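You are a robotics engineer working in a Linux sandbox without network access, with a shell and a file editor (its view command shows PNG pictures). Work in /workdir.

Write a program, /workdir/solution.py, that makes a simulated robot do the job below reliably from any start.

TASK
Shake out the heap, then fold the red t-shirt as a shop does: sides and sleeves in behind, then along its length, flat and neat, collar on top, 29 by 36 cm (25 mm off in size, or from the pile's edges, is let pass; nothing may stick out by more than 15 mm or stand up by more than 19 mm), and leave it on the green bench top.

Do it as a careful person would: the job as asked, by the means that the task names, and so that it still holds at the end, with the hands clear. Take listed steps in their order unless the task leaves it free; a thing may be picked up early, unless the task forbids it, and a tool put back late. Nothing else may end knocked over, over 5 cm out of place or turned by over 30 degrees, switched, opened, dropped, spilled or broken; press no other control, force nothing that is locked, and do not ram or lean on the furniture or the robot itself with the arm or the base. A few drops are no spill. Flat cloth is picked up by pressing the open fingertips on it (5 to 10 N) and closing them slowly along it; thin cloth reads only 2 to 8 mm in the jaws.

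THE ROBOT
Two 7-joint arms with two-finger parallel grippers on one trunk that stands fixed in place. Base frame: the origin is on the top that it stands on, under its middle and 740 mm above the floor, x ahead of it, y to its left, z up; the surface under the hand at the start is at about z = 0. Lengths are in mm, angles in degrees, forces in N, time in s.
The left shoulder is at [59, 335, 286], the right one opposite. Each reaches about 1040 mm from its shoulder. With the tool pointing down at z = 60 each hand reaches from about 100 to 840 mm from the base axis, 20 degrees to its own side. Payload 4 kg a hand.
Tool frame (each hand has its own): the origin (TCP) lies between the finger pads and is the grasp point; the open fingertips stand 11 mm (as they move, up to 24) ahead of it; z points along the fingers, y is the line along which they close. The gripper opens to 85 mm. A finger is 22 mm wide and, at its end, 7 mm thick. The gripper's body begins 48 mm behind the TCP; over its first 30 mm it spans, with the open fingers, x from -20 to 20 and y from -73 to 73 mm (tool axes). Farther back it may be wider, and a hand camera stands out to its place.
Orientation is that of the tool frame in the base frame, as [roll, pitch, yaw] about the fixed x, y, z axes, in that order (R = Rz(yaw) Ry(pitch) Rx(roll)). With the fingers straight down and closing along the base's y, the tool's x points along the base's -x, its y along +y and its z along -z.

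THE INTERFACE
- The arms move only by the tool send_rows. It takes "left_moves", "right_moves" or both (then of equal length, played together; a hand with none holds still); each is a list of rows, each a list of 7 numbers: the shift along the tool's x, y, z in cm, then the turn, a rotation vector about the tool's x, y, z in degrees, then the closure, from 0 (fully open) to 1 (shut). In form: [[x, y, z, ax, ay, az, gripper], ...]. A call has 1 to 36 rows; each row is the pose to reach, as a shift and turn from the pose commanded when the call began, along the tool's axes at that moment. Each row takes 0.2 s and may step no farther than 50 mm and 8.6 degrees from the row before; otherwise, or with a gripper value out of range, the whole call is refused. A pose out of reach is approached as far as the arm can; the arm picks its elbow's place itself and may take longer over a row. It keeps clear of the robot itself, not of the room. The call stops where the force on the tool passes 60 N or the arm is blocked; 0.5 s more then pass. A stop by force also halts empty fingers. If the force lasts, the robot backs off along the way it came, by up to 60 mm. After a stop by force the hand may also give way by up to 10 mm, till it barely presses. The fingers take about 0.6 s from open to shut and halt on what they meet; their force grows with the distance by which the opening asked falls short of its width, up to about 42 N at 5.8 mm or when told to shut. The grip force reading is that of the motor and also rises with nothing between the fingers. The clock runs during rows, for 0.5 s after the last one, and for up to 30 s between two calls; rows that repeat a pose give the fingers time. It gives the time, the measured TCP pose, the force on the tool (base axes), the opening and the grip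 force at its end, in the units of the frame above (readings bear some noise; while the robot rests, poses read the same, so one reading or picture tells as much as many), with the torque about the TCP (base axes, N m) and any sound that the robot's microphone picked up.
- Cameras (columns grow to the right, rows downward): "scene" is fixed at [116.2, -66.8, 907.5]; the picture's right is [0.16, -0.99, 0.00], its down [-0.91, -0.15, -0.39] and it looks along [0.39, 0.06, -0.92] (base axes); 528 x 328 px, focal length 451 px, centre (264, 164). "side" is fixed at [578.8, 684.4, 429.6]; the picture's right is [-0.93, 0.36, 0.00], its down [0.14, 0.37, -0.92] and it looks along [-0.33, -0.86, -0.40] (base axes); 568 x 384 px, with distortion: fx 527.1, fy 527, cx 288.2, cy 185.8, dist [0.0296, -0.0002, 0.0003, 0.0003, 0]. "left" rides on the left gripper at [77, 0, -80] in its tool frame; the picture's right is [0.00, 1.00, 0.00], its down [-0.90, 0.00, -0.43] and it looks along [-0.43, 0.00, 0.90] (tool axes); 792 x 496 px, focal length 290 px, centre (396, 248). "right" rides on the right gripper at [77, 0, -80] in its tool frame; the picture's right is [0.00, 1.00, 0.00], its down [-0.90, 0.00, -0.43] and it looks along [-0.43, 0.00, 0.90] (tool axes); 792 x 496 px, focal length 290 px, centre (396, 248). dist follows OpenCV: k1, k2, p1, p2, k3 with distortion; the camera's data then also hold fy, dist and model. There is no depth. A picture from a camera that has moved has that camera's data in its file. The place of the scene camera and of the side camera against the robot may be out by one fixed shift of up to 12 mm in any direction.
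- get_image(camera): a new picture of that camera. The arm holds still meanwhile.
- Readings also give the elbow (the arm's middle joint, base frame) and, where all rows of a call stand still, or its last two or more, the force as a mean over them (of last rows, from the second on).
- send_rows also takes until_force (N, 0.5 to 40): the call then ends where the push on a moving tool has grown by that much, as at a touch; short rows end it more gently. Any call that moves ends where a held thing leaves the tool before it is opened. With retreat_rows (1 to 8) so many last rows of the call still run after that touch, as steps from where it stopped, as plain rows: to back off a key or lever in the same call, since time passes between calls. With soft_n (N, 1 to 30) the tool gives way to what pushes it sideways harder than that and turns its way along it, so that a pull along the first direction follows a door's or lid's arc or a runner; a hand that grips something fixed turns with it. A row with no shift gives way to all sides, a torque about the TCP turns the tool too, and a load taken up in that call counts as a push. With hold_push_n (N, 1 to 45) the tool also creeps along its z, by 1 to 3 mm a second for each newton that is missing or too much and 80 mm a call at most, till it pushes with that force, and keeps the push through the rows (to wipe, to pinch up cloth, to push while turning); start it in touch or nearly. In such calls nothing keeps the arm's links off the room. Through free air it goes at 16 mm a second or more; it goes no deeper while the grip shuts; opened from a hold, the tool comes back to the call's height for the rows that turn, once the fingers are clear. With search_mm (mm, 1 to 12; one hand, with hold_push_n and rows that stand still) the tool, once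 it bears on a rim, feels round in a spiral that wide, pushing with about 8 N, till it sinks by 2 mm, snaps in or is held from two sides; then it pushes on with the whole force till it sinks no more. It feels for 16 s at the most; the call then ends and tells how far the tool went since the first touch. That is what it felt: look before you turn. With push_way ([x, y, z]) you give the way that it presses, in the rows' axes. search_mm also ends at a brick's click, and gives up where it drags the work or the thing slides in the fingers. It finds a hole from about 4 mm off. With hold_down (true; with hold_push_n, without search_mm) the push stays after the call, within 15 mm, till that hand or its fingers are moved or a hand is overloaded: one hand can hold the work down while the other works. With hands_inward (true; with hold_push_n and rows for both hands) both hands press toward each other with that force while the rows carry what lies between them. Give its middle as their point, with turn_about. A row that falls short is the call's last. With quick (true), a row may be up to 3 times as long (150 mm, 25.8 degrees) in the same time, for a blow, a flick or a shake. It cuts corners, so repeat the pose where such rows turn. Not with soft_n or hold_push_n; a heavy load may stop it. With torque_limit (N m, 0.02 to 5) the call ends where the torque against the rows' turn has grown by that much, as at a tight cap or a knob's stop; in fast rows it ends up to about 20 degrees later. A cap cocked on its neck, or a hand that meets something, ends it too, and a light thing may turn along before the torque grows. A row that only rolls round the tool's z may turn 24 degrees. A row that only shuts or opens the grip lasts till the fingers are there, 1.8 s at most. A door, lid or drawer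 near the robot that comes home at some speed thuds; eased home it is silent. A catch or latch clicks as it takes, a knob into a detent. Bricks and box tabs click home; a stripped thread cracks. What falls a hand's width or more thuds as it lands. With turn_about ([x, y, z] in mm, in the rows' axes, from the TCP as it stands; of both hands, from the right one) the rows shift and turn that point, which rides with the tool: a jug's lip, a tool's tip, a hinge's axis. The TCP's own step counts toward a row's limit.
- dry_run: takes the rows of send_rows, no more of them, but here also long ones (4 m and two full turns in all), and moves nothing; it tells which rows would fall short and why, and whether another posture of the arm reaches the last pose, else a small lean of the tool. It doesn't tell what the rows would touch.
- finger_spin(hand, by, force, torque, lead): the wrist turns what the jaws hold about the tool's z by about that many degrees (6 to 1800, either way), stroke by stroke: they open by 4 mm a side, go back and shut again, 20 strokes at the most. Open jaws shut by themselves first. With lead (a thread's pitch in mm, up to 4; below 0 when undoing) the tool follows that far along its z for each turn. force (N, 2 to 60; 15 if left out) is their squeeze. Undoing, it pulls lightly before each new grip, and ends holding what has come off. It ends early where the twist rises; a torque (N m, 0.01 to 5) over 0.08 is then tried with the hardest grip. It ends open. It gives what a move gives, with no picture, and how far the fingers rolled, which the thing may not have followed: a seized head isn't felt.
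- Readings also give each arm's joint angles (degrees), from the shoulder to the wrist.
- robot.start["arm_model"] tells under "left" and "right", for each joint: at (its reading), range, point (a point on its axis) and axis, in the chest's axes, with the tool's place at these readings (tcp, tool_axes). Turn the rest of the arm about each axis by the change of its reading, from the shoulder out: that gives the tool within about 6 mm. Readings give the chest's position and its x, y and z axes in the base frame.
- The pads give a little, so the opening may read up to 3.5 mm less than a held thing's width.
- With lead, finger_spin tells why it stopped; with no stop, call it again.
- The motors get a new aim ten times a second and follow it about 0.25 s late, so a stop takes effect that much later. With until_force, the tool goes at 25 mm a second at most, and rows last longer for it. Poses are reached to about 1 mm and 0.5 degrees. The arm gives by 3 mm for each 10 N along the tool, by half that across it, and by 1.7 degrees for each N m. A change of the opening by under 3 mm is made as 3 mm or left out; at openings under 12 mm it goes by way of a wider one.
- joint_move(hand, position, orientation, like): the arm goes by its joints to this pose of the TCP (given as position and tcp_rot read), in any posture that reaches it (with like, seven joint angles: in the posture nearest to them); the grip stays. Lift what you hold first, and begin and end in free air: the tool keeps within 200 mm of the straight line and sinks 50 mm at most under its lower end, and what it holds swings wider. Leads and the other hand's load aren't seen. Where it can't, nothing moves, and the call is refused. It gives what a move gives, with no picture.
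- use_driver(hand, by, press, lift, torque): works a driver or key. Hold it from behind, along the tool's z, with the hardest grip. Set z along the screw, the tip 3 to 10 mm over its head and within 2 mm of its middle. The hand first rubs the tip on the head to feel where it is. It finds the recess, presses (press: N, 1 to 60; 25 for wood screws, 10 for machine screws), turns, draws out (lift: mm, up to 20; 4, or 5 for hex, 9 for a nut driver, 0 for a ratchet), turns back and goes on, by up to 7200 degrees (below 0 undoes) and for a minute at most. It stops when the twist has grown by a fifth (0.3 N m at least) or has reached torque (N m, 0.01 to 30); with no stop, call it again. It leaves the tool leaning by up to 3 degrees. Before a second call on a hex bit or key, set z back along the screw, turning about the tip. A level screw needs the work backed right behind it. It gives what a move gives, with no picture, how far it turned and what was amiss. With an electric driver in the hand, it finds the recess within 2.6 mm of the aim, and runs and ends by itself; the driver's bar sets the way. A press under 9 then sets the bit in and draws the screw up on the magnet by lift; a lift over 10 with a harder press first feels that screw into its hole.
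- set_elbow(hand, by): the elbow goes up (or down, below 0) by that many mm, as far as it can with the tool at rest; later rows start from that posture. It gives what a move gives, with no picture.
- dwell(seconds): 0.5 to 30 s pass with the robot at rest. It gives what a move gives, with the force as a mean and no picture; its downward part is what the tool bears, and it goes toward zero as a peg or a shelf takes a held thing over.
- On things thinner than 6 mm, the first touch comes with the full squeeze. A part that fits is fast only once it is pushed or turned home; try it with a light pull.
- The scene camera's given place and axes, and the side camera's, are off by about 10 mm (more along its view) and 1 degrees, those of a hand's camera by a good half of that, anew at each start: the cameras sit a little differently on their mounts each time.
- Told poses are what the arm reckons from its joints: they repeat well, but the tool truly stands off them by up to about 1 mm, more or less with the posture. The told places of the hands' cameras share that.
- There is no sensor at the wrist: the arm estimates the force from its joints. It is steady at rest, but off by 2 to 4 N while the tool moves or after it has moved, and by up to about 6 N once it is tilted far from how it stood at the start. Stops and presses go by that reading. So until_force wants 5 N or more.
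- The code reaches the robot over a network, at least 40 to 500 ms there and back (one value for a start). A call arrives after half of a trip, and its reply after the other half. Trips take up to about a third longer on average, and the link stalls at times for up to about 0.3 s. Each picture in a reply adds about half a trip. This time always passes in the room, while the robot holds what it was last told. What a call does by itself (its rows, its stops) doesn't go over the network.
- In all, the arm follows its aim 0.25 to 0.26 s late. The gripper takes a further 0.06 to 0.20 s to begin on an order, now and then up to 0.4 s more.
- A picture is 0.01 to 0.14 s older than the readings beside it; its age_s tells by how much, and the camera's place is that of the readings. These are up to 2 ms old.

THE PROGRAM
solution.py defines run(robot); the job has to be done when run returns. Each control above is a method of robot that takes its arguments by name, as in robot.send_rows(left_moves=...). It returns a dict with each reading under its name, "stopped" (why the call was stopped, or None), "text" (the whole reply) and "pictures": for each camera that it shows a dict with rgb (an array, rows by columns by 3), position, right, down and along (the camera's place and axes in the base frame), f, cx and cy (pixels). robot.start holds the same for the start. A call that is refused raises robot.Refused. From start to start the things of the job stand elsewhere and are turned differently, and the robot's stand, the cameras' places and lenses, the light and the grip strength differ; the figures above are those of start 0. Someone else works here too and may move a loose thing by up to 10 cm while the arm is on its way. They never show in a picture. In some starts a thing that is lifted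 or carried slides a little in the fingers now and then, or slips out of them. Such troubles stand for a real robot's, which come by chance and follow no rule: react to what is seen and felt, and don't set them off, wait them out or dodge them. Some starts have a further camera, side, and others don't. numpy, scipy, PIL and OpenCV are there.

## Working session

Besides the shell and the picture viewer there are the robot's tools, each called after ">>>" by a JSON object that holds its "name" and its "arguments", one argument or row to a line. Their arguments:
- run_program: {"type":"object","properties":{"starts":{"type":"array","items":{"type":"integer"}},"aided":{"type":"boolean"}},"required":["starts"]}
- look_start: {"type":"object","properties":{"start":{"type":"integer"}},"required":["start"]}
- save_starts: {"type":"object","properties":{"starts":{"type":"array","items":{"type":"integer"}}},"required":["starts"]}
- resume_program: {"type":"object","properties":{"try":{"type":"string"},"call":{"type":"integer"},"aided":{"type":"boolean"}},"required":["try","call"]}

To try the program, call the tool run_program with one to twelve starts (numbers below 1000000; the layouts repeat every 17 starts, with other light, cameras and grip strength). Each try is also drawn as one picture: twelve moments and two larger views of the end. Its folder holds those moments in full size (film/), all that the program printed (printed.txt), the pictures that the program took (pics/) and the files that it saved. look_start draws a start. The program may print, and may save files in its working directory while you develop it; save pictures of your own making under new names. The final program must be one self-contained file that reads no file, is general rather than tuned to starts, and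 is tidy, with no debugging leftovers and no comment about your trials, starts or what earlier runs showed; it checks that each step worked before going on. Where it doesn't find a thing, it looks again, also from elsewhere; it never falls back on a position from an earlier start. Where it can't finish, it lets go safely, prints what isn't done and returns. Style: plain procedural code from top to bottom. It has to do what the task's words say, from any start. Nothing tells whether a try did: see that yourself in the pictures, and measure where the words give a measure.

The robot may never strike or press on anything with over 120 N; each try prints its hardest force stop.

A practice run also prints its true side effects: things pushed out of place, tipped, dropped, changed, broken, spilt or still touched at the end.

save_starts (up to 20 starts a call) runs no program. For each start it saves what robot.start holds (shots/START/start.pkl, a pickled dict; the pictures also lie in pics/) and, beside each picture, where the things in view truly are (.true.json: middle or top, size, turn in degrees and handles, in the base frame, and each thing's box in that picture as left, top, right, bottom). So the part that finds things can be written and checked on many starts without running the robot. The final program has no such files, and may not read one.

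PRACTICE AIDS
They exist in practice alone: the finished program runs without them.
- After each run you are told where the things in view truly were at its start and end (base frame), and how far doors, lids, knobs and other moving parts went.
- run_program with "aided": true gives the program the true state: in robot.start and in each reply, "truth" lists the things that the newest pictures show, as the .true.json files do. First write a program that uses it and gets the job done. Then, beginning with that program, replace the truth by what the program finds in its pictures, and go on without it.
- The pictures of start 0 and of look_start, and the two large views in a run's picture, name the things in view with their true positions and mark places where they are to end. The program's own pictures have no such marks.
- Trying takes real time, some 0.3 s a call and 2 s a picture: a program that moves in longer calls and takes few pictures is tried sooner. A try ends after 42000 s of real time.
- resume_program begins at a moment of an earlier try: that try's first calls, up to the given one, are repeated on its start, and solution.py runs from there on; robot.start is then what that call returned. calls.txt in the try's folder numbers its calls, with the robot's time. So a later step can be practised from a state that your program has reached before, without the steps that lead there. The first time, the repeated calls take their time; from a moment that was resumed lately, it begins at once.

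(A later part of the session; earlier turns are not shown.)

```bash
cd /workdir; cat src/c_shirt.py src/d_hands.py
```

```text
# ---------------------------------------------------------------- the shirt's shape
# Points of the shirt: sideways from its middle line, and down from the top of the collar.

LENGTH, WIDTH, PILE_LENGTH = 678.0, 290.0, 360.0
HALF_OUTLINE = np.array([(0, 17), (40, 12), (78, 0), (83, 20), (208, 62), (302, 124), (366, 186), (289, 290),
                         (242, 282), (247, LENGTH), (0, LENGTH)], float)
SHOULDER_GRIP, HEM_GRIP = np.array([WIDTH / 2, 64.0]), np.array([WIDTH / 2, LENGTH - 22])
HEM_CORNER, CUFF_CORNER, SLEEVE_TOP = np.array([228, LENGTH - 20]), np.array([338, 188.0]), np.array([275, 130.0])


def spaced(polygon, step):
    """Evenly spaced points round a polygon, and the outward normals there."""
    closed = np.vstack([polygon, polygon[:1]])
    run = np.r_[0, np.cumsum(np.linalg.norm(np.diff(closed, axis=0), axis=1))]
    marks = np.arange(0, run[-1] - step / 2, step)
    points = np.c_[np.interp(marks, run, closed[:, 0]), np.interp(marks, run, closed[:, 1])]
    along = np.roll(points, -1, 0) - np.roll(points, 1, 0)
    outward = np.c_[along[:, 1], -along[:, 0]] * np.sign(cv2.contourArea(points.astype(np.float32), True))
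    return points, outward / np.maximum(np.linalg.norm(outward, axis=1, keepdims=True), 1e-9)


OUTLINE, NORMALS = spaced(np.vstack([HALF_OUTLINE, HALF_OUTLINE[-2:0:-1] * [-1, 1]]), 5.0)
# The collar and the sleeves tell more about how the shirt lies than its straight sides do.
TELLING = np.where(OUTLINE[:, 1] < 330, 1.3, 0.7)


def peaks_of(merit, count):
    """The best few local peaks of a merit that runs round in a ring."""
    round_it = np.max([np.roll(merit, k) for k in range(-7, 8)], axis=0)
    peaks = np.nonzero(merit == round_it)[0]
    return peaks[np.argsort(-merit[peaks])[:count]]


def placed(fit, points):
    """Points of the shirt in the base frame; a fit is the angle of its sideways axis and its collar's place."""
    return np.asarray(points) @ axes_of(fit[0]) + fit[1:]


def depth_in(frame, points):
    return (np.asarray(points) - frame["origin"]) @ frame["axes"][0]


def rough_fits(mask, frame):
    """The few places where the shirt's outline agrees best with the mask's, away from where it was let go."""
    step, size = 8, 170
    b, a = np.meshgrid(*[step * (np.arange(size) - size // 2)] * 2, indexing="ij")
    middle = frame["origin"] + 150 * frame["axes"][0]
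    gap = CELL * (cv2.distanceTransform(1 - mask, cv2.DIST_L2, 5) - cv2.distanceTransform(mask, cv2.DIST_L2, 5))
    gap = gap[cell_of(middle + np.dstack([b, a]) @ frame["axes"])]
    field = (np.exp(-(gap / 13) ** 2) - 0.8 * np.clip((gap - 22) / 35, 0, 1)) * np.clip((b + 150 - 45) / 40, 0, 1)
    centre, found = np.array([0, LENGTH / 2]), []
    for angle in range(0, 360, 3):
        stamp = np.zeros((121, 121), np.float32)
        np.add.at(stamp, tuple(np.round((OUTLINE - centre) @ axes_of(angle) / step + 60).astype(int).T), TELLING)
        score = cv2.filter2D(field.astype(np.float32), -1, stamp, borderType=cv2.BORDER_CONSTANT)
        k = np.unravel_index(score.argmax(), score.shape)
        turn = frame["angle"] + angle
        found.append((score[k], np.r_[turn, middle + [b[k], a[k]] @ frame["axes"] - centre @ axes_of(turn)]))
    return [found[k][1] for k in peaks_of(np.array([f[0] for f in found]), 3)]


def matches(fit, edge, gate):
    """For each point of the shirt's outline, the nearest point of the seen edge, and whether that is a match."""
    points, normals = placed(fit, OUTLINE), NORMALS @ axes_of(fit[0])
    _, nearest = cKDTree(np.c_[edge[0], 25 * edge[1]]).query(np.c_[points, 25 * normals])
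    good = (np.linalg.norm(edge[0][nearest] - points, axis=1) < gate) & ((edge[1][nearest] * normals).sum(1) > 0.7)
    return edge[0][nearest], good


def fine_fit(fit, edge, focus=None):
    """Pull a fit onto the seen edge, all over or mainly round one point of the shirt."""
    weight = np.ones(len(OUTLINE))
    if focus is not None:
        weight = np.exp(-(np.linalg.norm(OUTLINE - focus, axis=1) / 130) ** 2) + 0.004
    for gate in (36, 30, 24, 20, 16, 16) if focus is None else (70, 55, 40, 30, 22, 16, 16):
        seen, good = matches(fit, edge, gate)
        points, normals = placed(fit, OUTLINE), NORMALS @ axes_of(fit[0])
        error, arm = ((seen - points) * normals).sum(1), points - fit[1:]
        slopes = np.c_[np.radians(arm[:, 0] * normals[:, 1] - arm[:, 1] * normals[:, 0]), normals]
        trust = (weight * good / (1 + (error / (gate / 3)) ** 2))[:, None] * slopes
        fit = fit + np.linalg.solve(trust.T @ slopes + np.diag([1, 0.02, 0.02]), trust.T @ error)
    return fit


def read_shirt(mask, frame):
    """Make out the part of the shirt that lies flat beyond the edge at which it was let go."""
    points, normals = spaced(outline_of(mask), 6.0)
    normals = normals + np.roll(normals, 1, 0) + np.roll(normals, -1, 0)
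    normals /= np.maximum(np.linalg.norm(normals, axis=1, keepdims=True), 1e-9)
    depth = depth_in(frame, points)
    loose = (depth > 130) | (depth > 30) & (normals @ frame["axes"][0] > -0.6)
    if loose.sum() < 50:
        return None
    edge = points[loose], normals[loose]
    found = []
    for fit in rough_fits(mask, frame):
        fit = fine_fit(fit, edge)
        good, due = matches(fit, edge, 18)[1], depth_in(frame, placed(fit, OUTLINE)) > 60
        merit = 5 * TELLING @ (due * (1.4 * good - 0.4))
        found.append((merit, dict(fit=fit, edge=edge, near=points[~loose], due=due, share=good[due].mean())))
    log("fit", [(round(m), round(f["share"], 2), I(f["fit"])) for m, f in found])  #DEV
    merit, shirt = max(found, key=lambda f: f[0])
    return shirt if merit > 750 else None


def locate(shirt, point):
    """A point of the shirt in the base frame by the outline round it, and how well that outline is matched."""
    fit = fine_fit(shirt["fit"], shirt["edge"], point)
    round_it = (np.linalg.norm(OUTLINE - point, axis=1) < 125) & shirt["due"]
    return placed(fit, point), (matches(fit, shirt["edge"], 10)[1] & round_it).sum() / max(round_it.sum(), 25)


def front_is_up(shirt, pictures):
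    """Whether the dark band of the low front neckline shows; None if no picture shows that part."""
    fit = fine_fit(shirt["fit"], shirt["edge"], np.array([0, 20.0]))
    grid = placed(fit, np.stack(np.meshgrid(np.arange(-100, 101), np.arange(0, 141)), -1)).astype(np.float32)
    across = np.linspace(-62, 62, 60)
    band = np.c_[100 + across, 91 - across ** 2 / 79]
    normals = np.c_[across, np.full(len(across), 39.5)] / np.hypot(across, 39.5)[:, None]
    contrasts = []
    for picture in pictures:
        if sample(picture, picture["free"].astype(np.float32), grid, 3.0)[30:120, 30:170].mean() > 0.95:
            red = np.log(np.asarray(picture["rgb"], np.float32)[..., 0] + 8)
            patch = cv2.GaussianBlur(sample(picture, red, grid, 3.0), (0, 0), 2.5)
            for shift in itertools.product(range(-15, 16, 3), repeat=2):
                inner, middle, outer = [patch[tuple(np.round(band + shift + step * normals).astype(int).T[::-1])]
                                        for step in (-19, 0, 21)]
                contrasts.append(np.median((np.minimum(inner, outer) - middle).reshape(3, -1), axis=1).min())
    log("neck", round(float(max(contrasts)), 3) if contrasts else None)  #DEV
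    if DEV_ANYFACE: return False  #DEV
    return max(contrasts) > 0.02 if contrasts else None


def corners_of(mask):
    """Spots just inside the mask's outline, the way inward from each, and how sharply it stands out there."""
    points = spaced(outline_of(mask), 6.0)[0]
    blurred = [cv2.GaussianBlur(mask.astype(np.float32), (0, 0), s / CELL) for s in (16, 36)]
    sharpness = 1 - (blurred[0] + blurred[1])[cell_of(points)]
    inward = np.stack([slope[cell_of(points)] for slope in np.gradient(blurred[0])], 1)
    inward /= np.maximum(np.linalg.norm(inward, axis=1, keepdims=True), 1e-9)
    return points + 22 * inward, np.degrees(np.arctan2(inward[:, 1], inward[:, 0])), sharpness


# ---------------------------------------------------------------- where to lay it

def spread(origins, angle, points):
    """Points (ahead, across) laid out from each of several origins."""
    return origins[:, None] + np.asarray(points, float) @ axes_of(angle)


def room_at(origins, angle, points):
    return W["room"][cell_of(spread(origins, angle, points))]


def reach_to(origins, angle, points, side):
    return np.linalg.norm(spread(origins, angle, points) - W["shoulder"][HANDS[(1 - side) // 2]], axis=-1)


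def wall_gaps(origins, angle, points):
    back, left = np.moveaxis(spread(origins, angle, points) @ W["bench"]["axes"].T, -1, 0)
    return np.minimum(W["bench"]["wall"] - back, left - W["bench"]["right"] - 40)


def excess(values):
    return np.maximum(values, 0).max(1)


def last_fold_cost(origins, angle, collar):
    """How hard the last fold would be, with the middle of the strip's near edge at each origin."""
    cost = 2 * excess(reach_to(origins, angle, [(30, collar * 300)], -collar) - 700)
    across = reach_to(origins, angle, [(260, -collar * 370)], collar)
    cost += excess(across - 940) + 0.04 * excess(across - 780)
    cost += excess(reach_to(origins, angle, [(260, collar * 300)], collar) - 740)
    for side in (1, -1):
        ends = reach_to(origins, angle, [(30, 300), (30, -300)], side)
        cost += 2 * excess(190 - ends) + 0.2 * excess(230 - ends)
    cost += excess(125 - np.linalg.norm(spread(origins, angle, [(30, a) for a in range(-300, 301, 50)]), axis=-1))
    cost += excess(60 - wall_gaps(origins, angle, [(260, collar * 320), (260, -collar * 370)]))
    pile = [(b, -collar * a) for b in (0, 145, 290) for a in (0, 180, 360)]
    return cost + 3 * excess(25 - room_at(origins, angle, pile)) + 100 * ~W["top"][cell_of(spread(origins, angle, pile))].all(1)


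def plan_frame(collar):
    """The best line along which to lay a folded side down, with the collar to the left (1) or right (-1)."""
    best = None
    shape = np.c_[np.maximum(OUTLINE[::8, 0] + WIDTH / 2, 0),
                  collar * ((SHOULDER_GRIP[1] + HEM_GRIP[1]) / 2 - OUTLINE[::8, 1])]
    body = shape[:, 0] < WIDTH + 110
    origins = np.array(list(itertools.product(range(90, 420, 8), range(-400, 480, 12))), float)
    origins = origins[W["room"][cell_of(origins)] > 15]
    depths = np.arange(300, 591, 10)
    for angle in W["bench"]["angle"] + np.arange(-60, 61, 5):
        if abs(angle) > 50:
            continue
        lack = 12 - room_at(origins, angle, shape)
        cost = 3 * excess(lack[:, body]) + 0.4 * excess(lack[:, ~body])
        cost += 0.1 * excess(70 - room_at(origins, angle, list(itertools.product((100, 200, 300), (-360, 360)))))
        cost += 20 * excess(-room_at(origins, angle, list(itertools.product(range(60, 340, 60), range(-300, 301, 60)))))
        free = np.ones((len(origins), len(depths)), bool)
        for a in (-320, 0, 200):
            free &= room_at(origins, angle, [(b, collar * a) for b in depths]) > 10
        for a in (-320, 320):
            free &= wall_gaps(origins, angle, [(b, a) for b in depths]) > 40
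        depth = depths[0] + 10 * np.maximum(np.cumprod(free, axis=1).sum(1) - 1, 0)
        cost += 0.22 * (depths[-1] - depth) + 0.6 * np.maximum(470 - depth, 0)
        for side in (1, -1):
            cost += excess(reach_to(origins, angle, [(400, side * 310)], side) - 720)
            cost += 2 * excess(185 - reach_to(origins, angle, [(15, side * 315)], side))
        cost += excess(190 - np.linalg.norm(spread(origins, angle, [(15, 315), (15, -315)]), axis=-1))
        cost += excess(25 - room_at(origins, angle, [(0, a) for a in range(-330, 331, 30)]))
        cost += np.minimum(last_fold_cost(origins, angle, collar), 25) + 0.6 * abs(angle) ** 0.7
        k = cost.argmin()
        if best is None or cost[k] < best["cost"]:
            best = dict(cost=cost[k], origin=origins[k], angle=angle, axes=axes_of(angle), depth=depth[k], collar=collar)
    log("frame", collar, {k: I(best[k]) for k in ("cost", "origin", "angle", "depth")})  #DEV
    return best


def spot_in(frame, ahead, across, height):
    return at(frame["origin"] + np.array([ahead, across]) @ frame["axes"], height)


def plan_lane():
    """A free line across the bench that both hands reach well, along which to draw the shirt out."""
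    origins = np.array(list(itertools.product(range(200, 620, 20), range(-400, 480, 20))), float)
    line, found = np.array([(0, a) for a in range(-420, 421, 105)]), []
    for angle in W["bench"]["angle"] * np.array([0, 0.25, 0.5, 0.75, 1]):
        cost = np.maximum(190 - room_at(origins, angle, line), 0).mean(1) + 0.05 * np.abs(origins[:, 1])
        cost += 2 * excess(110 - wall_gaps(origins, angle, line))
        for side in (1, -1):
            cost += 0.5 * excess(np.abs(reach_to(origins, angle, side * line[2:], side) - 500) - 130)
        found.append((cost.min(), dict(origin=origins[cost.argmin()], angle=angle, axes=axes_of(angle))))
    log("lane", [(round(c), I(f["origin"])) for c, f in found])  #DEV
    return min(found, key=lambda f: f[0])[1]


# ---------------------------------------------------------------- handling cloth

HOVER, JAWS, HANG_HEIGHT = 110.0, 42.0, 590.0


def holds(hand):
    return W["state"][hand][4] == 0 and W["reply"][hand + "_gripper_width"] > 1


def carry(*ways, quick=False):
    """Move with cloth in hand, and make sure that it is still there."""
    holders = [hand for hand in HANDS if holds(hand)]
    move(*ways, quick=quick)
    if not all(holds(hand) for hand in holders):
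        raise Trouble("the cloth slipped out")


def travel(*goals):
    """Take the hands to the best of several goals: together, turning last, or one after the other."""
    plans = []
    for goal in goals:
        plans += [[goal], [{hand: pose(goal[hand][:3], lean=(0, 0)) for hand in HANDS}, goal]]
        plans += [[{hand: goal[hand]}, goal] for hand in HANDS]
    move(*plans[choose(plans) or 0])


def both(frame, ahead, height, span, yaws=None, **rest):
    return {hand: pose(spot_in(frame, ahead, SIDE[hand] * span / 2, height), yaws and yaws[hand], **rest)
            for hand in HANDS}


def perch(frame, hand, ahead, across, height, view):
    """A pose near this one, off the walls and with the arm at ease, looking to its own side (1) or the other (-1)."""
    shifts = np.array(list(itertools.product(range(-200, 201, 10), repeat=2)), float)
    origin, angle, points = frame["origin"][None], frame["angle"], shifts + [ahead, across]
    spots = spread(origin, angle, points)[0]
    cost = np.abs(shifts) @ [0.5, 1.5] + np.maximum(np.abs(reach_to(origin, angle, points, SIDE[hand])[0] - 530) - 70, 0)
    cost += 5 * np.maximum(np.maximum(120 - wall_gaps(origin, angle, points)[0], spots @ W["bench"]["axes"][1] - W["bench"]["left"] - 60), 0)
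    return pose(at(spots[cost.argmin()], height), angle - SIDE[hand] * view * 90, 85, (0, 0))


def park(hand):
    return perch(W["lane"], hand, 0, SIDE[hand] * 450, 360, -1)


def look(frame):
    """Pictures from both hands, high over the bench."""
    W["middle"] = spot_in(frame, 260, 0, 0)[:2]  #DEV
    travel(*[{hand: perch(frame, hand, 240, SIDE[hand] * 210, 450, view) for hand, view in zip(HANDS, views)}
             for views in itertools.product((1, -1), repeat=2)])
    raise_elbows()
    return [shoot(hand) for hand in HANDS]


def pitched(hand, spot, yaw, pitch):
    """The lean with which both fingertips meet the bench together."""
    tilt, axis = tilt_for(hand, at(spot, 0)[None])[0], direction(yaw + 90)
    return axis * (tilt @ axis + pitch) - tilt


def reach_for(choices, costs, then=lambda choice, yaws: [], height=HOVER, any_way=False, limit=25):
    """Bring open hands over one of several sets of grips (by hand: a spot, and the line of the pleat to be pinched).

    The wrists are turned so that the ways given by then(choice, yaws) can follow; with any_way, the pleat may lie
    crosswise if need be. Gives the choice and the yaws.
    """
    wider = ((0, 180, 90, 270), (0,)) if any_way else ((0, 180), (0, 12, -12))
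    for (turns, pitches), leaders, allowed in ((((0, 180), (0,)), (None,), 6), (wider, (None,) + HANDS, limit)):
        plans, notes, extra = [], [], []
        for k, grips in enumerate(choices):
            for flips in itertools.product(turns, repeat=len(grips)):
                yaws = {hand: azimuth(hand, spot) + wrap(line + flip - azimuth(hand, spot))
                        for (hand, (spot, line)), flip in zip(grips.items(), flips)}
                rest = [{hand: pose(at(grips[hand][0], 0)) for hand in grips}] + then(k, yaws)
                for leans, leader in itertools.product(itertools.product(pitches, repeat=len(grips)), leaders):
                    if leader is None or len(grips) == 2:
                        over = {hand: pose(at(spot, height), yaws[hand], JAWS, pitched(hand, spot, yaws[hand], pitch))
                                for (hand, (spot, _)), pitch in zip(grips.items(), leans)}
                        ways = [{leader: over[leader]}, over] if leader else [over]
                        plans.append(ways + rest)
                        notes.append((k, yaws, ways))
                        extra.append(costs[k] + np.abs(leans).sum() / 3 + np.mod(flips, 180).sum() / 6)
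        best = choose(plans, extra, allowed)
        if best is not None:
            move(*notes[best][2])
            return notes[best][:2]
    raise OutOfReach("the arms can't do it from here")


def check_unmoved(spots, mask):
    """From just above, see that the cloth still lies as it did; gives the pictures."""
    inner, outer = cv2.erode(mask, disc(12)) > 0, cv2.dilate(mask, disc(70)) == 0
    pictures = [shoot(hand) for hand in spots]
    for picture, spot in zip(pictures, spots.values()):
        cloth, bare = [e[0] > 0.5 for e in evidence([picture])]
        near = np.linalg.norm(GRID - np.float32(spot), axis=-1) < 130
        gone, come = (bare & inner & near).sum(), (cloth & outer & near & W["top"]).sum()
        log("unmoved", picture["name"], gone, come, (inner & near).sum())  #DEV
        if gone > 0.25 * (inner & near).sum() or come * CELL ** 2 > 3000:
            raise Trouble("the shirt has moved")
    return pictures


def pinch(spots, height=0.0, sweep=(0, 0)):
    """Press the open fingertips on the cloth, close them slowly along it and lift a little.

    With sweep, the finger on that side stays in place and the other one does all the gathering.
    """
    for attempt in range(3):
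        opening, z = JAWS + 12 * attempt, height - 1.5 * attempt
        ends = {hand: spot + np.multiply(sweep, (JAWS - 9) / 2) for hand, spot in spots.items()}

        def way(width, lift, rows=1):
            return dict({hand: pose(at(end - np.multiply(sweep, max(width - 9, 0) / 2), z + lift), opening=width)
                         for hand, end in ends.items()}, rows=rows)

        closing = [way(width, 0) for width in (*np.linspace(opening, 9, 5)[1:], 0)]
        move(way(opening, 20, 1 + attempt), way(opening, 0, 2), *closing, way(0, 1.5), way(0, 16, 2))
        spots = {hand: spot for hand, spot in spots.items() if not holds(hand)}
        if not spots:
            return
    raise Trouble("the fingers caught no cloth")


def shake(*hands):
    tops = {hand: place_of(hand) for hand in hands}
    carry(*[dict({hand: pose(top - [0, 0, dip]) for hand, top in tops.items()}, speed=600)
            for dip in (110, 0, 110, 0, 0, 0)], quick=True)


def stretch(frame, ahead, span):
    """Draw the hands apart till the cloth between them is taut; gives the span at which it just isn't."""
    def pull():
        return np.subtract(W["reply"]["right_force"], W["reply"]["left_force"])[:2] @ frame["axes"][1]

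    slack = pull()
    while pull() - slack < 6 and span < 860:
        span += 30
        carry(both(frame, ahead, HANG_HEIGHT, span))
        log("stretch", round(span), round(pull() - slack, 1))  #DEV
    return span - 35


def laying(frame, span):
    """The ways by which hanging cloth is laid down toward the robot and let go."""
    depth = frame["depth"]
    return [both(frame, depth, HANG_HEIGHT - 30, span), both(frame, depth, depth - 60, span),
            both(frame, 100, 40, span), dict(both(frame, 20, 7, span), speed=130),
            dict(both(frame, 10, 8, span, opening=38), rows=4), both(frame, 10, HOVER, span)]


def let_go():
    """Lower whatever is held onto the bench, open the hands and lift them clear."""
    for hand in HANDS:
        sync(hand)
    holders = [hand for hand in HANDS if holds(hand)]
    if any(place_of(hand)[2] > HOVER for hand in holders):
        goal = {hand: park(hand) for hand in HANDS if hand not in holders}
        for hand in holders:
            goal[hand] = pose(spot_in(W["lane"], 0, SIDE[hand] * 140, 60), azimuth(hand, W["lane"]["origin"]), 0, (0, 0))
        travel(goal)
    move(dict({hand: pose(place_of(hand) + [0, 0, 4], opening=60) for hand in HANDS}, rows=4),
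         {hand: pose(at(place_of(hand), max(place_of(hand)[2] + 20, 200)), lean=(0, 0)) for hand in HANDS})
```

```bash
cd /workdir; cat src/e_steps.py src/z_dev.py; cat build.sh
```

```text
# ---------------------------------------------------------------- shaking out

def corner_again(spot, pictures):
    """With a picture from just above it, find the corner at a spot once more."""
    mask = shirt_mask(pictures, footprint=True)
    if mask is not None:
        spots, _, sharpness = corners_of(mask)
        apart = np.linalg.norm(spots - spot, axis=1)
        k = (apart - 250 * sharpness).argmin()
        show("corner", pictures[-1:], [outline_of(mask)], [spot, spots[k]])  #DEV
        if apart[k] < 130:
            return spots[k]
    raise Trouble("the shirt is not where it was seen")


def take_heap(pictures):
    """Pinch a corner that stands out of the heap; gives the hand."""
    mask = shirt_mask(pictures, footprint=True)
    spots, inward, sharpness = corners_of(mask)
    merit = sharpness - np.maximum(70 - W["room"][cell_of(spots)], 0) / 100
    choices, costs = [], []
    for k, hand in itertools.product(peaks_of(merit, 4), HANDS):
        choices.append({hand: (spots[k], inward[k])})
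        costs.append(0.1 * abs(np.linalg.norm(spots[k] - W["shoulder"][hand]) - 450) - 100 * merit[k])
    hand = next(iter(choices[np.argmin(costs)]))
    costs = [cost for cost, grips in zip(costs, choices) if hand in grips]
    choices = [grips for grips in choices if hand in grips]
    travel({hand: pose(at(place_of(hand), 330), lean=(0, 0)), OTHER[hand]: park(OTHER[hand])})
    k, _ = reach_for(choices, costs, height=190, any_way=True)
    spot = choices[k][hand][0]
    pinch({hand: corner_again(spot, pictures + check_unmoved({hand: spot}, mask))}, 3.0)
    return hand


def take_tail(holder, height):
    """Shake the shirt from one hand, draw it out along the lane, and pinch its far end with the other hand."""
    lane, hand, side = W["lane"], OTHER[holder], SIDE[holder]
    W["middle"] = lane["origin"]  #DEV
    top, end = spot_in(lane, 0, -side * 200, 850), spot_in(lane, 0, side * 420, height)
    carry({holder: pose(at(place_of(holder), max(place_of(holder)[2], 300))), hand: park(hand)},
          {holder: pose(top, azimuth(holder, top), lean=(0, 0))})
    shake(holder)
    halfway = at((top + end) / 2, height + 90)
    carry({holder: pose(halfway, azimuth(holder, halfway))},
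          {holder: pose(end, azimuth(holder, end)), hand: perch(lane, hand, 0, -side * 170, 380, -1)})
    pictures = [shoot(hand)]
    mask = shirt_mask(pictures)
    if mask is None:
        raise Trouble("the shirt's end is not in view")
    spots, inward, sharpness = corners_of(mask)
    k = ((end[:2] - spots) @ lane["axes"][1] * side + 250 * sharpness).argmax()
    show("tail", pictures, [outline_of(mask)], [spots[k]])  #DEV
    line = heading(end[:2] - spots[k])
    reach_for([{hand: (spots[k], line + np.clip(wrap(inward[k] - line), -50, 50))}], [0], any_way=True)
    pinch({hand: corner_again(spots[k], pictures + [shoot(hand)])}, 1.0)
    return np.linalg.norm(place_of(hand) - place_of(holder))


def shake_out(pictures):
    """Work from end to end of the shirt till it hangs by two far corners, and lay it down; gives where."""
    lane = W["lane"]
    holder = take_heap(pictures)
    for turn in range(4):
        span = take_tail(holder, 400 if turn else 180)
        thin = W["reply"][holder + "_gripper_width"] < 5.5
        log("chord", round(span), thin)  #DEV
        if span > (620, 540, 500, 0)[turn] and (thin or turn > 0):
            frame = min(W["frames"].values(), key=lambda f: f["cost"])
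            ahead = frame["depth"] - 130
            plans = [[both(frame, ahead, HANG_HEIGHT, span - 50, dict(zip(HANDS, yaws)), lean=(0, 0)),
                      both(frame, ahead, HANG_HEIGHT, span - 10)]
                     for yaws in itertools.product(frame["angle"] + np.array([90, -90]), repeat=2)]
            carry(*plans[choose([ways + laying(frame, 700) for ways in plans]) or 0])
            span = stretch(frame, ahead, span - 10)
            if span > 560 or turn == 3:
                carry(both(frame, ahead, HANG_HEIGHT, span - 25))
                shake(*HANDS)
                move(*laying(frame, span))
                return frame
        hand = OTHER[holder]
        move(both(lane, 0, 250, min(span - 60, 400), lean=(0, 0)))
        move({holder: pose(place_of(holder) + [0, 0, 4], opening=70), "rows": 3})
        holder = hand
    raise Trouble("no two far corners were found")


# ---------------------------------------------------------------- folding

def hang_by_side(shirt, mask):
    """Lift the shirt by the line of a side fold, shake it and lay it down on its other face; gives where."""
    spots, _, sharpness = corners_of(mask)
    inner = cv2.erode(mask, disc(8))

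    def corner_near(point):
        return spots[np.argmin(np.linalg.norm(spots - placed(shirt["fit"], point), axis=1) - 150 * sharpness)]

    options = []
    for side in (1, -1):
        (top, top_seen), (hem, hem_seen) = [locate(shirt, p * [side, 1]) for p in (SHOULDER_GRIP, HEM_GRIP)]
        top_seen, hem_seen = top_seen * inner[cell_of(top)], hem_seen * inner[cell_of(hem)]
        exact = min(top_seen, hem_seen) > 0.5 and shirt["share"] > 0.75
        if top_seen <= 0.5:
            top = corner_near(CUFF_CORNER * [side, 1])
        if hem_seen <= 0.5:
            hem = corner_near(HEM_CORNER * [side, 1])
        collar = -side
        frame = W["frames"][collar]
        line = heading((top - hem) * collar)
        turn = wrap(frame["angle"] + 90 - line)
        log("side", side, round(top_seen, 2), round(hem_seen, 2), "turn", round(turn))  #DEV
        if np.linalg.norm(top - hem) > 300 and abs(turn) < 125:
            options.append((top_seen + hem_seen - abs(turn) / 150, dict(zip(HANDS[::collar], (top, hem))), exact, frame,
                            line, turn))
    if not options:
        raise Trouble("no side of the shirt lies open")
    _, grips, exact, frame, line, turn = max(options, key=lambda option: option[0])
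    span = np.linalg.norm(grips["left"] - grips["right"])
    ahead = frame["depth"] - 130

    def lifting(yaws):
        return [both(frame, ahead, HANG_HEIGHT, span - 40, {hand: yaws[hand] + turn for hand in HANDS}, lean=(0, 0)),
                both(frame, ahead, HANG_HEIGHT, span - 10)]

    show("hang", W["pictures"], [outline_of(mask), placed(shirt["fit"], OUTLINE)], grips.values())  #DEV
    _, yaws = reach_for([{hand: (spot, line) for hand, spot in grips.items()}], [0],
                        lambda k, yaws: lifting(yaws) + laying(frame, span), any_way=not exact)
    check_unmoved(grips, mask)
    pinch(grips)
    carry(*lifting(yaws))
    shake(*HANDS)
    snap("side", "scene")  #DEV
    span = span + 8 if exact else stretch(frame, ahead, span - 10)
    move(*laying(frame, span))
    return frame


def folded_edge(shirt, frame):
    """If one side lies folded in as it should: which side is still open, and the two ends of the folded edge."""
    fit = shirt["fit"]
    side = np.sign(direction(fit[0]) @ frame["axes"][0])
    across, down = ((shirt["near"] - fit[1:]) @ axes_of(fit[0]).T).T
    middle = (down > 90) & (down < LENGTH - 40)
    if middle.sum() < 70:
        return None
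    edge = np.polyfit(down[middle], across[middle], 1)
    ends = np.array([(np.polyval(edge, d), d) for d in (SHOULDER_GRIP[1], HEM_GRIP[1])])
    off, bow = ends[:, 0] * side + WIDTH / 2, np.abs(across - np.polyval(edge, down))[middle].max()
    log("edge", I(off), "bow", round(bow), "share", round(shirt["share"], 2))  #DEV
    W["hangs"] = W.get("hangs", 0) + 1  #DEV
    if W["hangs"] >= 2 and np.abs(off).max() < 40: return side, placed(fit, ends), off.mean()  #DEV
    if shirt["share"] < 0.8 or np.abs(off).max() > 22 or np.ptp(off) > 22 or bow > 14:
        return None
    return side, placed(fit, ends), off.mean()


def fold_over(spots, way, hinge, layers, mask, limit=25):
    """Pinch cloth at two spots and lay it over a hinge line, which lies this far along the way."""
    held = np.array(spots) + way * JAWS / 2
    radii = hinge - held @ way
    rest = 5 + 2 * layers

    def arc(order):
        def stage(share, beyond, heights, opening=0, **pace):
            return dict({hand: pose(at(held[k] + way * (share * radii[k] + beyond), heights[k]), None, opening, (0, 0))
                         for k, hand in enumerate(order)}, **pace)

        return [stage(1, 0, 0.92 * radii, speed=200), stage(1.52, 0, 0.6 * radii + rest / 2, speed=180),
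                stage(2, -22, [rest + 20] * 2, speed=160), stage(2, 0, [rest] * 2, rows=2),
                stage(2, 10, [rest] * 2, JAWS, rows=4), stage(2, 60, [rest + 4] * 2, JAWS, rows=3),
                stage(2, 70, [HOVER] * 2, JAWS)]

    orders = [HANDS, HANDS[::-1]]
    if abs((spots[0] - spots[1])[1]) > 400:
        orders = [orders[int(spots[0][1] < spots[1][1])]]
    choices = [{hand: (spot, heading(way) + 90) for hand, spot in zip(order, spots)} for order in orders]
    show("fold", W["pictures"], [outline_of(mask)], list(spots) + list(held + 2 * radii[:, None] * way))  #DEV
    k, _ = reach_for(choices, [0] * len(choices), lambda k, yaws: arc(orders[k]), limit=limit)
    grips = dict(zip(orders[k], spots))
    check_unmoved(grips, mask)
    pinch(grips, (layers - 2) * 1.2, way)
    if DEV_SPLIT: return split(arc(orders[k]), (1, 4, 5))  #DEV
    move(*arc(orders[k]))


def fold_side(shirt, edge, mask):
    """Fold the open side and its sleeve in, parallel to the folded one."""
    side, ends, off = edge
    way = direction(heading(ends[1] - ends[0]) + 90 * side)
    spots = [locate(shirt, point * [side, 1])[0] for point in (SLEEVE_TOP, HEM_CORNER)]
    fold_over(spots, way, ends[0] @ way - WIDTH + off / 2, 2, mask)


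def measure(mask, toward):
    """The box round the folded shirt: its axes (the first one nearest to toward), the outline in them, its bounds."""
    points = spaced(outline_of(mask), 4.0)[0]
    angles = heading(toward) + np.arange(-20, 20, 0.25)
    angle = min(angles, key=lambda a: np.prod(np.diff(np.percentile(points @ axes_of(a).T, [6, 94], axis=0), axis=0)))
    points = points @ axes_of(angle).T
    return axes_of(angle), points, np.percentile(points, [6, 94], axis=0)


def fold_length(mask, down, limit):
    """Lay the collar end over onto the hem."""
    axes, points, (low, high) = measure(mask, down)
    log("strip", I(high - low), I(low - points.min(0)), I(points.max(0) - high))  #DEV
    spots = []
    for across in (low[1] + 30, high[1] - 30):
        spots.append(np.array([points[np.abs(points[:, 1] - across) < 8, 0].min() + JAWS / 2, across]) @ axes)
    fold_over(spots, axes[0], points[:, 0].min() + PILE_LENGTH, 4, mask, limit)


def shift_strip(mask, down):
    """Draw the strip by its far edge to where the arms can fold it; gives that place."""
    axes, _, (low, high) = measure(mask, down)
    collar = -int(np.sign(axes[0, 1]))
    angle = heading(collar * axes[1])
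    origin = (low + high) / 2 @ axes - (high - low)[1] / 2 * direction(angle)
    shifts = np.array([(b, a) for b in range(30, 271, 10) for a in range(-200, 201, 10) if abs(a) <= b], float)
    origins, found = origin + shifts @ axes_of(angle), []
    for turn in range(-20, 21, 4):
        cost = last_fold_cost(origins, angle + turn, collar) + 0.02 * np.linalg.norm(shifts, axis=1) + 0.2 * abs(turn)
        cost += 3 * excess(20 - room_at(origins, angle + turn, list(itertools.product((0, 145, 300), range(-360, 361, 90)))))
        cost += 100 * (shifts[:, 0] < 8 * abs(turn))
        found.append((cost.min(), dict(origin=origins[cost.argmin()], angle=angle + turn, axes=axes_of(angle + turn))))
    frame = min(found, key=lambda f: f[0])[1]
    log("shift", I(origin), round(angle), "to", I(frame["origin"]), round(frame["angle"]), round(min(f[0] for f in found)))  #DEV
    edge = (high - low)[1]
    grips = {hand: origin + np.array([edge - JAWS / 2, SIDE[hand] * 250]) @ axes_of(angle) for hand in HANDS}

    def drawing(yaws):
        yaws = {hand: yaws[hand] + frame["angle"] - angle for hand in HANDS}
        return [dict(both(frame, edge - JAWS, 12, 500, yaws), speed=120),
                dict(both(frame, edge - JAWS + 10, 10, 500, opening=JAWS), rows=4),
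                dict(both(frame, edge + 5, 14, 500), rows=3), both(frame, edge + 5, HOVER, 500, lean=(0, 0))]

    _, yaws = reach_for([{hand: (spot, angle + 90) for hand, spot in grips.items()}], [0], lambda k, yaws: drawing(yaws))
    check_unmoved(grips, mask)
    pinch(grips, 1.0, -direction(angle))
    move(*drawing(yaws))
    return frame


# ---------------------------------------------------------------- the job

def run(robot):
    W.update(robot=robot, reply=robot.start, cast={}, fix={})
    load_arms(robot.start)
    pictures = survey()
    W["lane"] = plan_lane()
    W["frames"] = {collar: plan_frame(collar) for collar in (1, -1)}
    frame, stage, down, shifted, troubles = W["frames"][1], "heap", None, False, 0
    W["middle"] = W["lane"]["origin"]  #DEV
    if hasattr(type(robot), "preset"): frame, stage, pictures = robot.preset(W, frame, stage, pictures)  #DEV
    for attempt in range(12):
        try:
            if W["reply"]["clock"] > 230 and stage != "strip" and stage != "pile": break  #DEV
            W["pictures"] = pictures = pictures or look(frame)
            mask = shirt_mask(pictures, footprint=stage == "heap")
            if mask is None:
                raise Trouble("the shirt is not in view")
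            snap("side", "scene") if stage != "heap" else None  #DEV
            log("=====", stage, W["reply"]["clock"])  #DEV
            show(stage, pictures, [outline_of(mask)]) if stage in ("heap", "pile") else None  #DEV
            if stage == "pile":
                axes, points, (low, high) = measure(mask, down)
                log("pile", I(high - low), I(low - points.min(0)), I(points.max(0) - high))  #DEV
                return
            shirt = read_shirt(mask, frame) if stage in ("spread", "hung") else None
            edge = folded_edge(shirt, frame) if shirt and stage == "hung" else None
            if shirt and not edge: front_is_up(shirt, pictures)  #DEV
            if stage == "strip":
                try:
                    fold_length(mask, down, 25 if shifted else 12)
                    stage = "pile"
                except OutOfReach:
                    frame, shifted = shift_strip(mask, down), True
                    down = direction(frame["angle"] + 90) * np.sign(direction(frame["angle"] + 90) @ down)
            elif edge and front_is_up(shirt, pictures) is False:
                fold_side(shirt, edge, mask)
                stage, down = "strip", direction(shirt["fit"][0] + 90)
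            elif shirt:
                frame, stage = hang_by_side(shirt, mask), "hung"
            else:
                show("no fit", pictures, [outline_of(mask)]) if stage != "heap" else None  #DEV
                stage = "heap"
                frame, stage = shake_out(pictures), "spread"
            troubles = 0
        except Trouble as trouble:
            log("TROUBLE", trouble)  #DEV
            troubles += 1
            if troubles > 2: break  #DEV
            if troubles > 1 or isinstance(trouble, OutOfReach):
                stage = "heap"
            let_go()
        pictures = None


import sys, time  #DEV
def log(*a):  #DEV
    with open("log.txt", "a") as f: print(*a, file=f)  #DEV
def truth(r=None):  #DEV
    t = [t for t in (r or W["reply"]).get("truth", []) if "shirt" in t["name"]]  #DEV
    return t[0] if t else None  #DEV
I = lambda a: np.round(a).astype(int).tolist()  #DEV
def report(call, options, missed):  #DEV
    r = W["reply"]; f = sys._getframe(2)  #DEV
    while f.f_code.co_name in ("move", "play"): f = f.f_back  #DEV
    log(f"#{f.f_code.co_name}:{f.f_lineno} rows {len(list(call.values())[0])} clock {r['clock']} dt {r['clock'] - W.get('c0', 0):.1f} real {time.time() - W.get('t0', time.time()):.0f} miss {missed:.0f} {options or ''} {r['stopped'] or ''}")  #DEV
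    W["c0"], W["t0"] = r["clock"], time.time()  #DEV
    for k in call:  #DEV
        h = k[:-6]; log("   ", h[0], I(W["state"][h]), "F", r[h + "_force"], "w", r[h + "_gripper_width"], "q", I(r[h + "_joint angles"]))  #DEV
    t = truth()  #DEV
    if t: log("    T", I(t["own_corners"]), I(t["neck"]), t["lies_open"], t["top_z"])  #DEV
def topview(pictures):  #DEV
    ims = np.array([sample(p, np.ascontiguousarray(p["rgb"]), GRID, 2.0) for p in pictures]); c, b = evidence(pictures)  #DEV
    near = np.array([1e6 / (((GRID - np.float32(p["position"][:2])) ** 2).sum(-1) + p["position"][2] ** 2) for p in pictures]) * ((c + b > .5) + .01 * (ims.max(-1) > 0))  #DEV
    return np.ascontiguousarray(np.take_along_axis(ims, near.argmax(0)[None, ..., None], 0)[0])  #DEV
def show(name, pictures, lines=(), dots=()):  #DEV
    im = topview(pictures); px = lambda p: np.round((np.asarray(p)[..., ::-1] - CORNER[::-1]) / CELL).astype(np.int32)  #DEV
    for l, col in zip(lines, [(255, 255, 0), (0, 255, 255), (255, 255, 255), (255, 0, 255)] * 3): cv2.polylines(im, [px(l)], True, col)  #DEV
    for d in dots: cv2.circle(im, tuple(px(d[:2]).tolist()), 4, (255, 255, 255), 1)  #DEV
    cx, cy = cell_of(W.get("middle", [380, 0])); im = np.ascontiguousarray(im[max(cx - 210, 0):cx + 210, max(cy - 290, 0):cy + 290][::-1, ::-1, ::-1])  #DEV
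    W["shown"] = W.get("shown", 0) + 1; cv2.putText(im, f"{W['reply']['clock']:.0f} {name}", (2, 28), 0, .5, (255, 255, 255)); cv2.imwrite(f"s{W['shown']:02d}.jpg", im)  #DEV
def why(rows):  #DEV
    out, body = [], {}  #DEV
    for h in HANDS:  #DEV
        p, t = tool_poses(h, rows[h]); q, b, s = [a[0] for a in follow(h, p[None], t.as_matrix()[None])]; lo, hi = W["arm"][h]["limits"]; m = np.minimum(q - lo, hi - q); g = room_gaps(b); body[h] = b  #DEV
        if s.max() > 4: k = s.argmax(); out.append(f"{h} short {s[k]:.0f} row {k} at {I(rows[h][k])} q {I(q[k])}")  #DEV
        if m.min() < 4: k = m.min(1).argmin(); out.append(f"{h} joint {m[k].argmin() + 1} {m.min():.0f} row {k} at {I(rows[h][k])}")  #DEV
        if g.min() < 14: k = g.argmin(); out.append(f"{h} room {g[k]:.0f} row {k} at {I(rows[h][k])}")  #DEV
    a = np.linalg.norm(body["left"][:, :, None] - body["right"][:, None], axis=-1) - ARM_RADII[:, None] - ARM_RADII  #DEV
    if a.min() < 16: k = np.unravel_index(a.argmin(), a.shape); out.append(f"arms {a.min():.0f} row/balls {I(k)} at {I(rows['left'][k[0]])} {I(rows['right'][k[0]])}")  #DEV
    return "; ".join(out)  #DEV
DEV_SPLIT = DEV_ANYFACE = True  #DEV
def snap(*cams):  #DEV
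    if hasattr(type(W["robot"]), "savefilm"): return  #DEV
    for c in cams:  #DEV
        if c in W["robot"].start["pictures"]:  #DEV
            t = truth(W["robot"].get_image(camera=c))  #DEV
            if t and c == "scene": log("    TS", t)  #DEV
def split(ways, cuts):  #DEV
    for a, b in zip((0,) + cuts, cuts + (len(ways),)):  #DEV
        move(*ways[a:b])  #DEV
        if b < len(ways): snap("side", "left", "right")  #DEV
#!/bin/bash
# dev build -> $1 (default dev_solution.py); "final" strips the DEV lines into solution.py
cd /workdir
if [ "$1" = final ]; then cat src/[a-y]_*.py | grep -v '#DEV$' > solution.py; else cat src/[a-z]_*.py > ${1:-dev_solution.py}; fi
```

```bash
cd /workdir; ls runs/010_start2 runs/010_start2/film; ls runs/010_start2/pics | wc -l
```

```text
runs/010_start2:
calls.txt
film
film.png
log.txt
pics
printed.txt
s01.jpg
s02.jpg
s03.jpg
s04.jpg
s05.jpg
s06.jpg
s07.jpg
s08.jpg
s09.jpg
s10.jpg
s11.jpg
solution.py

runs/010_start2/film:
00_0s.png
01_23s.png
02_35s.png
03_64s.png
04_86s.png
05_101s.png
06_136s.png
07_152s.png
08_181s.png
09_210s.png
10_226s.png
11_241s.png
130
```

View /workdir/runs/010_start11/film.png

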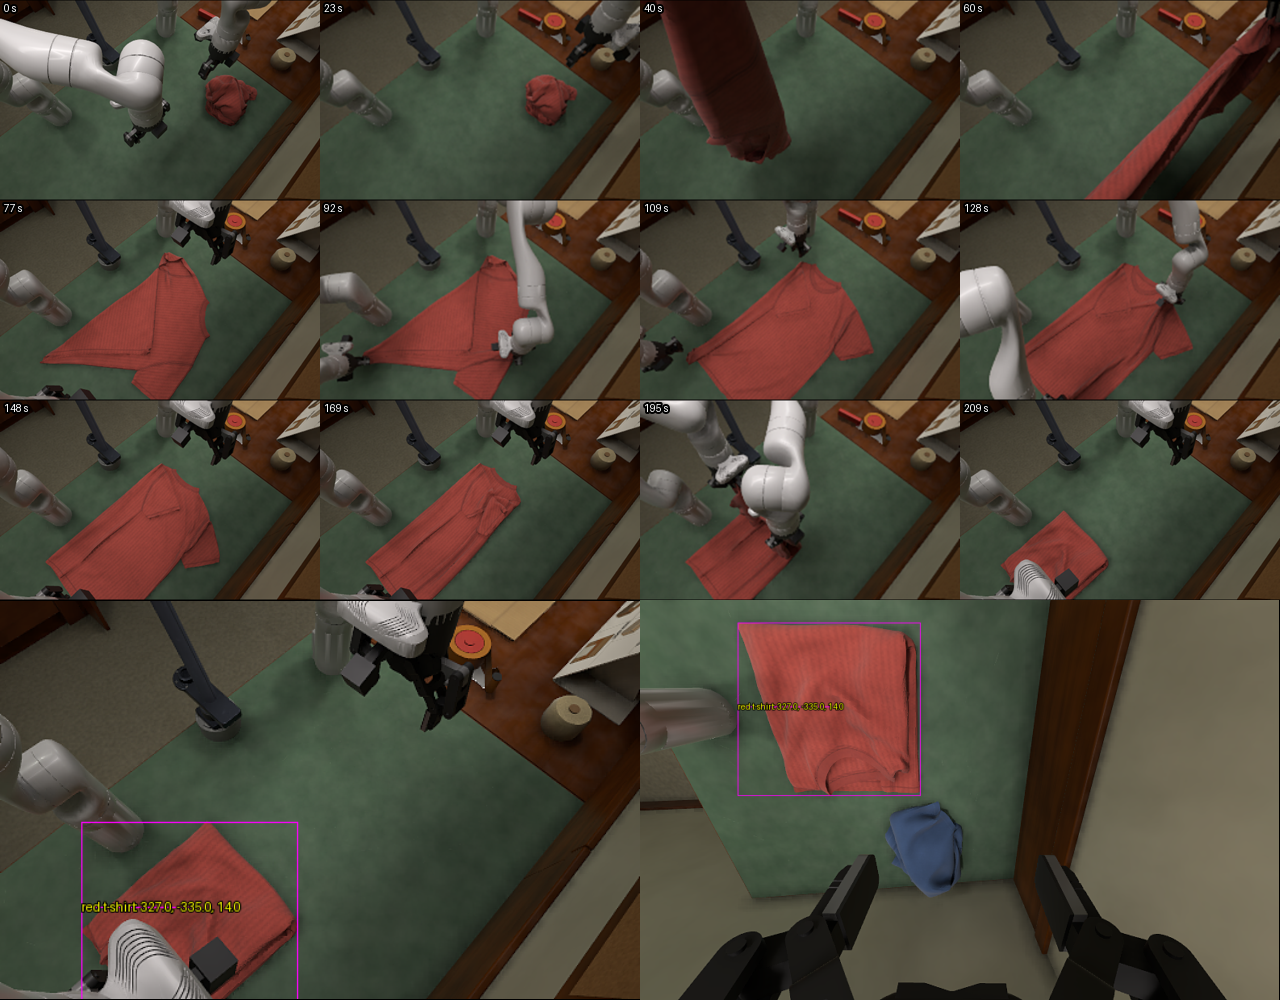

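```bash
cd /workdir; cat dev/mont.py; grep -E 'TS' runs/010_start11/log.txt | tail -3; grep TS runs/010_start2/log.txt | tail -2;  grep TS runs/010_start12/log.txt | tail -2; ls runs/010_start11/pics | grep png | tail -32 | tr '\n' ' '; cat runs/010_start11/printed.txt | tail
```

```text
import sys,cv2,numpy as np
out,cols,w=sys.argv[1],int(sys.argv[2]),int(sys.argv[3]);I=[]
for f in sys.argv[4:]:
    im=cv2.imread(f)
    if im is None:continue
    h=int(w*(.72 if f.endswith('jpg') else .64));H=H if I else h;im=cv2.resize(im,(w,H),interpolation=cv2.INTER_AREA);cv2.putText(im,f.replace('runs/','').replace('start','').replace('pics/','')[:-4],(2,H-4),0,.4,(255,255,255));I.append(im)
I+=[I[0]*0]*(-len(I)%cols);cv2.imwrite(out,np.vstack([np.hstack(I[i:i+cols]) for i in range(0,len(I),cols)]))
    TS {'name': 'red t-shirt', 'centre': [365.0, -127.0, 5.0], 'corners': [[180.0, -485.0, 15.0], [553.0, -499.0, 15.0], [656.0, 24.0, 9.0], [189.0, 168.0, 9.0]], 'top_z': 25.0, 'own_corners': [[536.0, -499.0, 2.0], [258.0, -477.0, 7.0], [389.0, 74.0, 5.0], [653.0, 23.0, 1.0]], 'lies_open': 0.75, 'neck': [333.0, 177.0, 2.0]}
    TS {'name': 'red t-shirt', 'centre': [331.0, -125.0, 8.0], 'corners': [[183.0, 165.0, 7.0], [180.0, -485.0, 15.0], [467.0, -497.0, 5.0], [450.0, 150.0, 9.0]], 'top_z': 39.0, 'own_corners': [[400.0, -493.0, 9.0], [259.0, -477.0, 7.0], [365.0, 75.0, 5.0], [416.0, 72.0, 27.0]], 'lies_open': 0.56, 'neck': [322.0, 179.0, 2.0]}
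    TS {'name': 'red t-shirt', 'centre': [327.0, -335.0, 14.0], 'corners': [[176.0, -506.0, 13.0], [466.0, -521.0, 4.0], [477.0, -203.0, 13.0], [178.0, -184.0, 17.0]], 'top_z': 48.0, 'own_corners': [[401.0, -516.0, 8.0], [258.0, -500.0, 7.0], [241.0, -348.0, 17.0], [451.0, -316.0, 11.0]], 'lies_open': 0.29, 'neck': [331.0, -486.0, 6.0]}
    TS {'name': 'red t-shirt', 'centre': [313.0, -121.0, 8.0], 'corners': [[171.0, 167.0, 11.0], [176.0, -482.0, 3.0], [447.0, -487.0, 16.0], [405.0, 163.0, 8.0]], 'top_z': 36.0, 'own_corners': [[369.0, -476.0, 14.0], [270.0, -470.0, 7.0], [330.0, 73.0, 6.0], [378.0, 77.0, 13.0]], 'lies_open': 0.51, 'neck': [269.0, 173.0, 19.0]}
    TS {'name': 'red t-shirt', 'centre': [309.0, -327.0, 14.0], 'corners': [[159.0, -190.0, 17.0], [180.0, -503.0, 2.0], [453.0, -499.0, 15.0], [455.0, -190.0, 19.0]], 'top_z': 60.0, 'own_corners': [[375.0, -490.0, 14.0], [274.0, -488.0, 6.0], [307.0, -316.0, 5.0], [373.0, -303.0, 13.0]], 'lies_open': 0.28, 'neck': [305.0, -432.0, 31.0]}
    TS {'name': 'red t-shirt', 'centre': [295.0, 153.0, 7.0], 'corners': [[148.0, 514.0, 7.0], [155.0, -129.0, 9.0], [421.0, -143.0, 7.0], [413.0, 499.0, 2.0]], 'top_z': 31.0, 'own_corners': [[354.0, 489.0, 20.0], [193.0, 507.0, 25.0], [336.0, 13.0, 11.0], [376.0, -70.0, 10.0]], 'lies_open': 0.55, 'neck': [275.0, -155.0, 2.0]}
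    TS {'name': 'red t-shirt', 'centre': [298.0, 372.0, 13.0], 'corners': [[149.0, 560.0, 4.0], [150.0, 235.0, 19.0], [444.0, 233.0, 34.0], [426.0, 534.0, 2.0]], 'top_z': 46.0, 'own_corners': [[362.0, 535.0, 10.0], [189.0, 577.0, 11.0], [187.0, 355.0, 9.0], [466.0, 353.0, 8.0]], 'lies_open': 0.29, 'neck': [289.0, 533.0, 5.0]}
083_side.png 084_scene.png 086_left.png 087_right.png 091_side.png 092_left.png 093_right.png 095_side.png 096_left.png 097_right.png 099_side.png 100_left.png 101_right.png 107_left.png 108_right.png 109_side.png 110_scene.png 112_right.png 113_left.png 119_side.png 120_left.png 121_right.png 123_side.png 124_left.png 125_right.png 127_side.png 128_left.png 129_right.png 134_left.png 135_right.png 136_side.png 137_scene.png 
```

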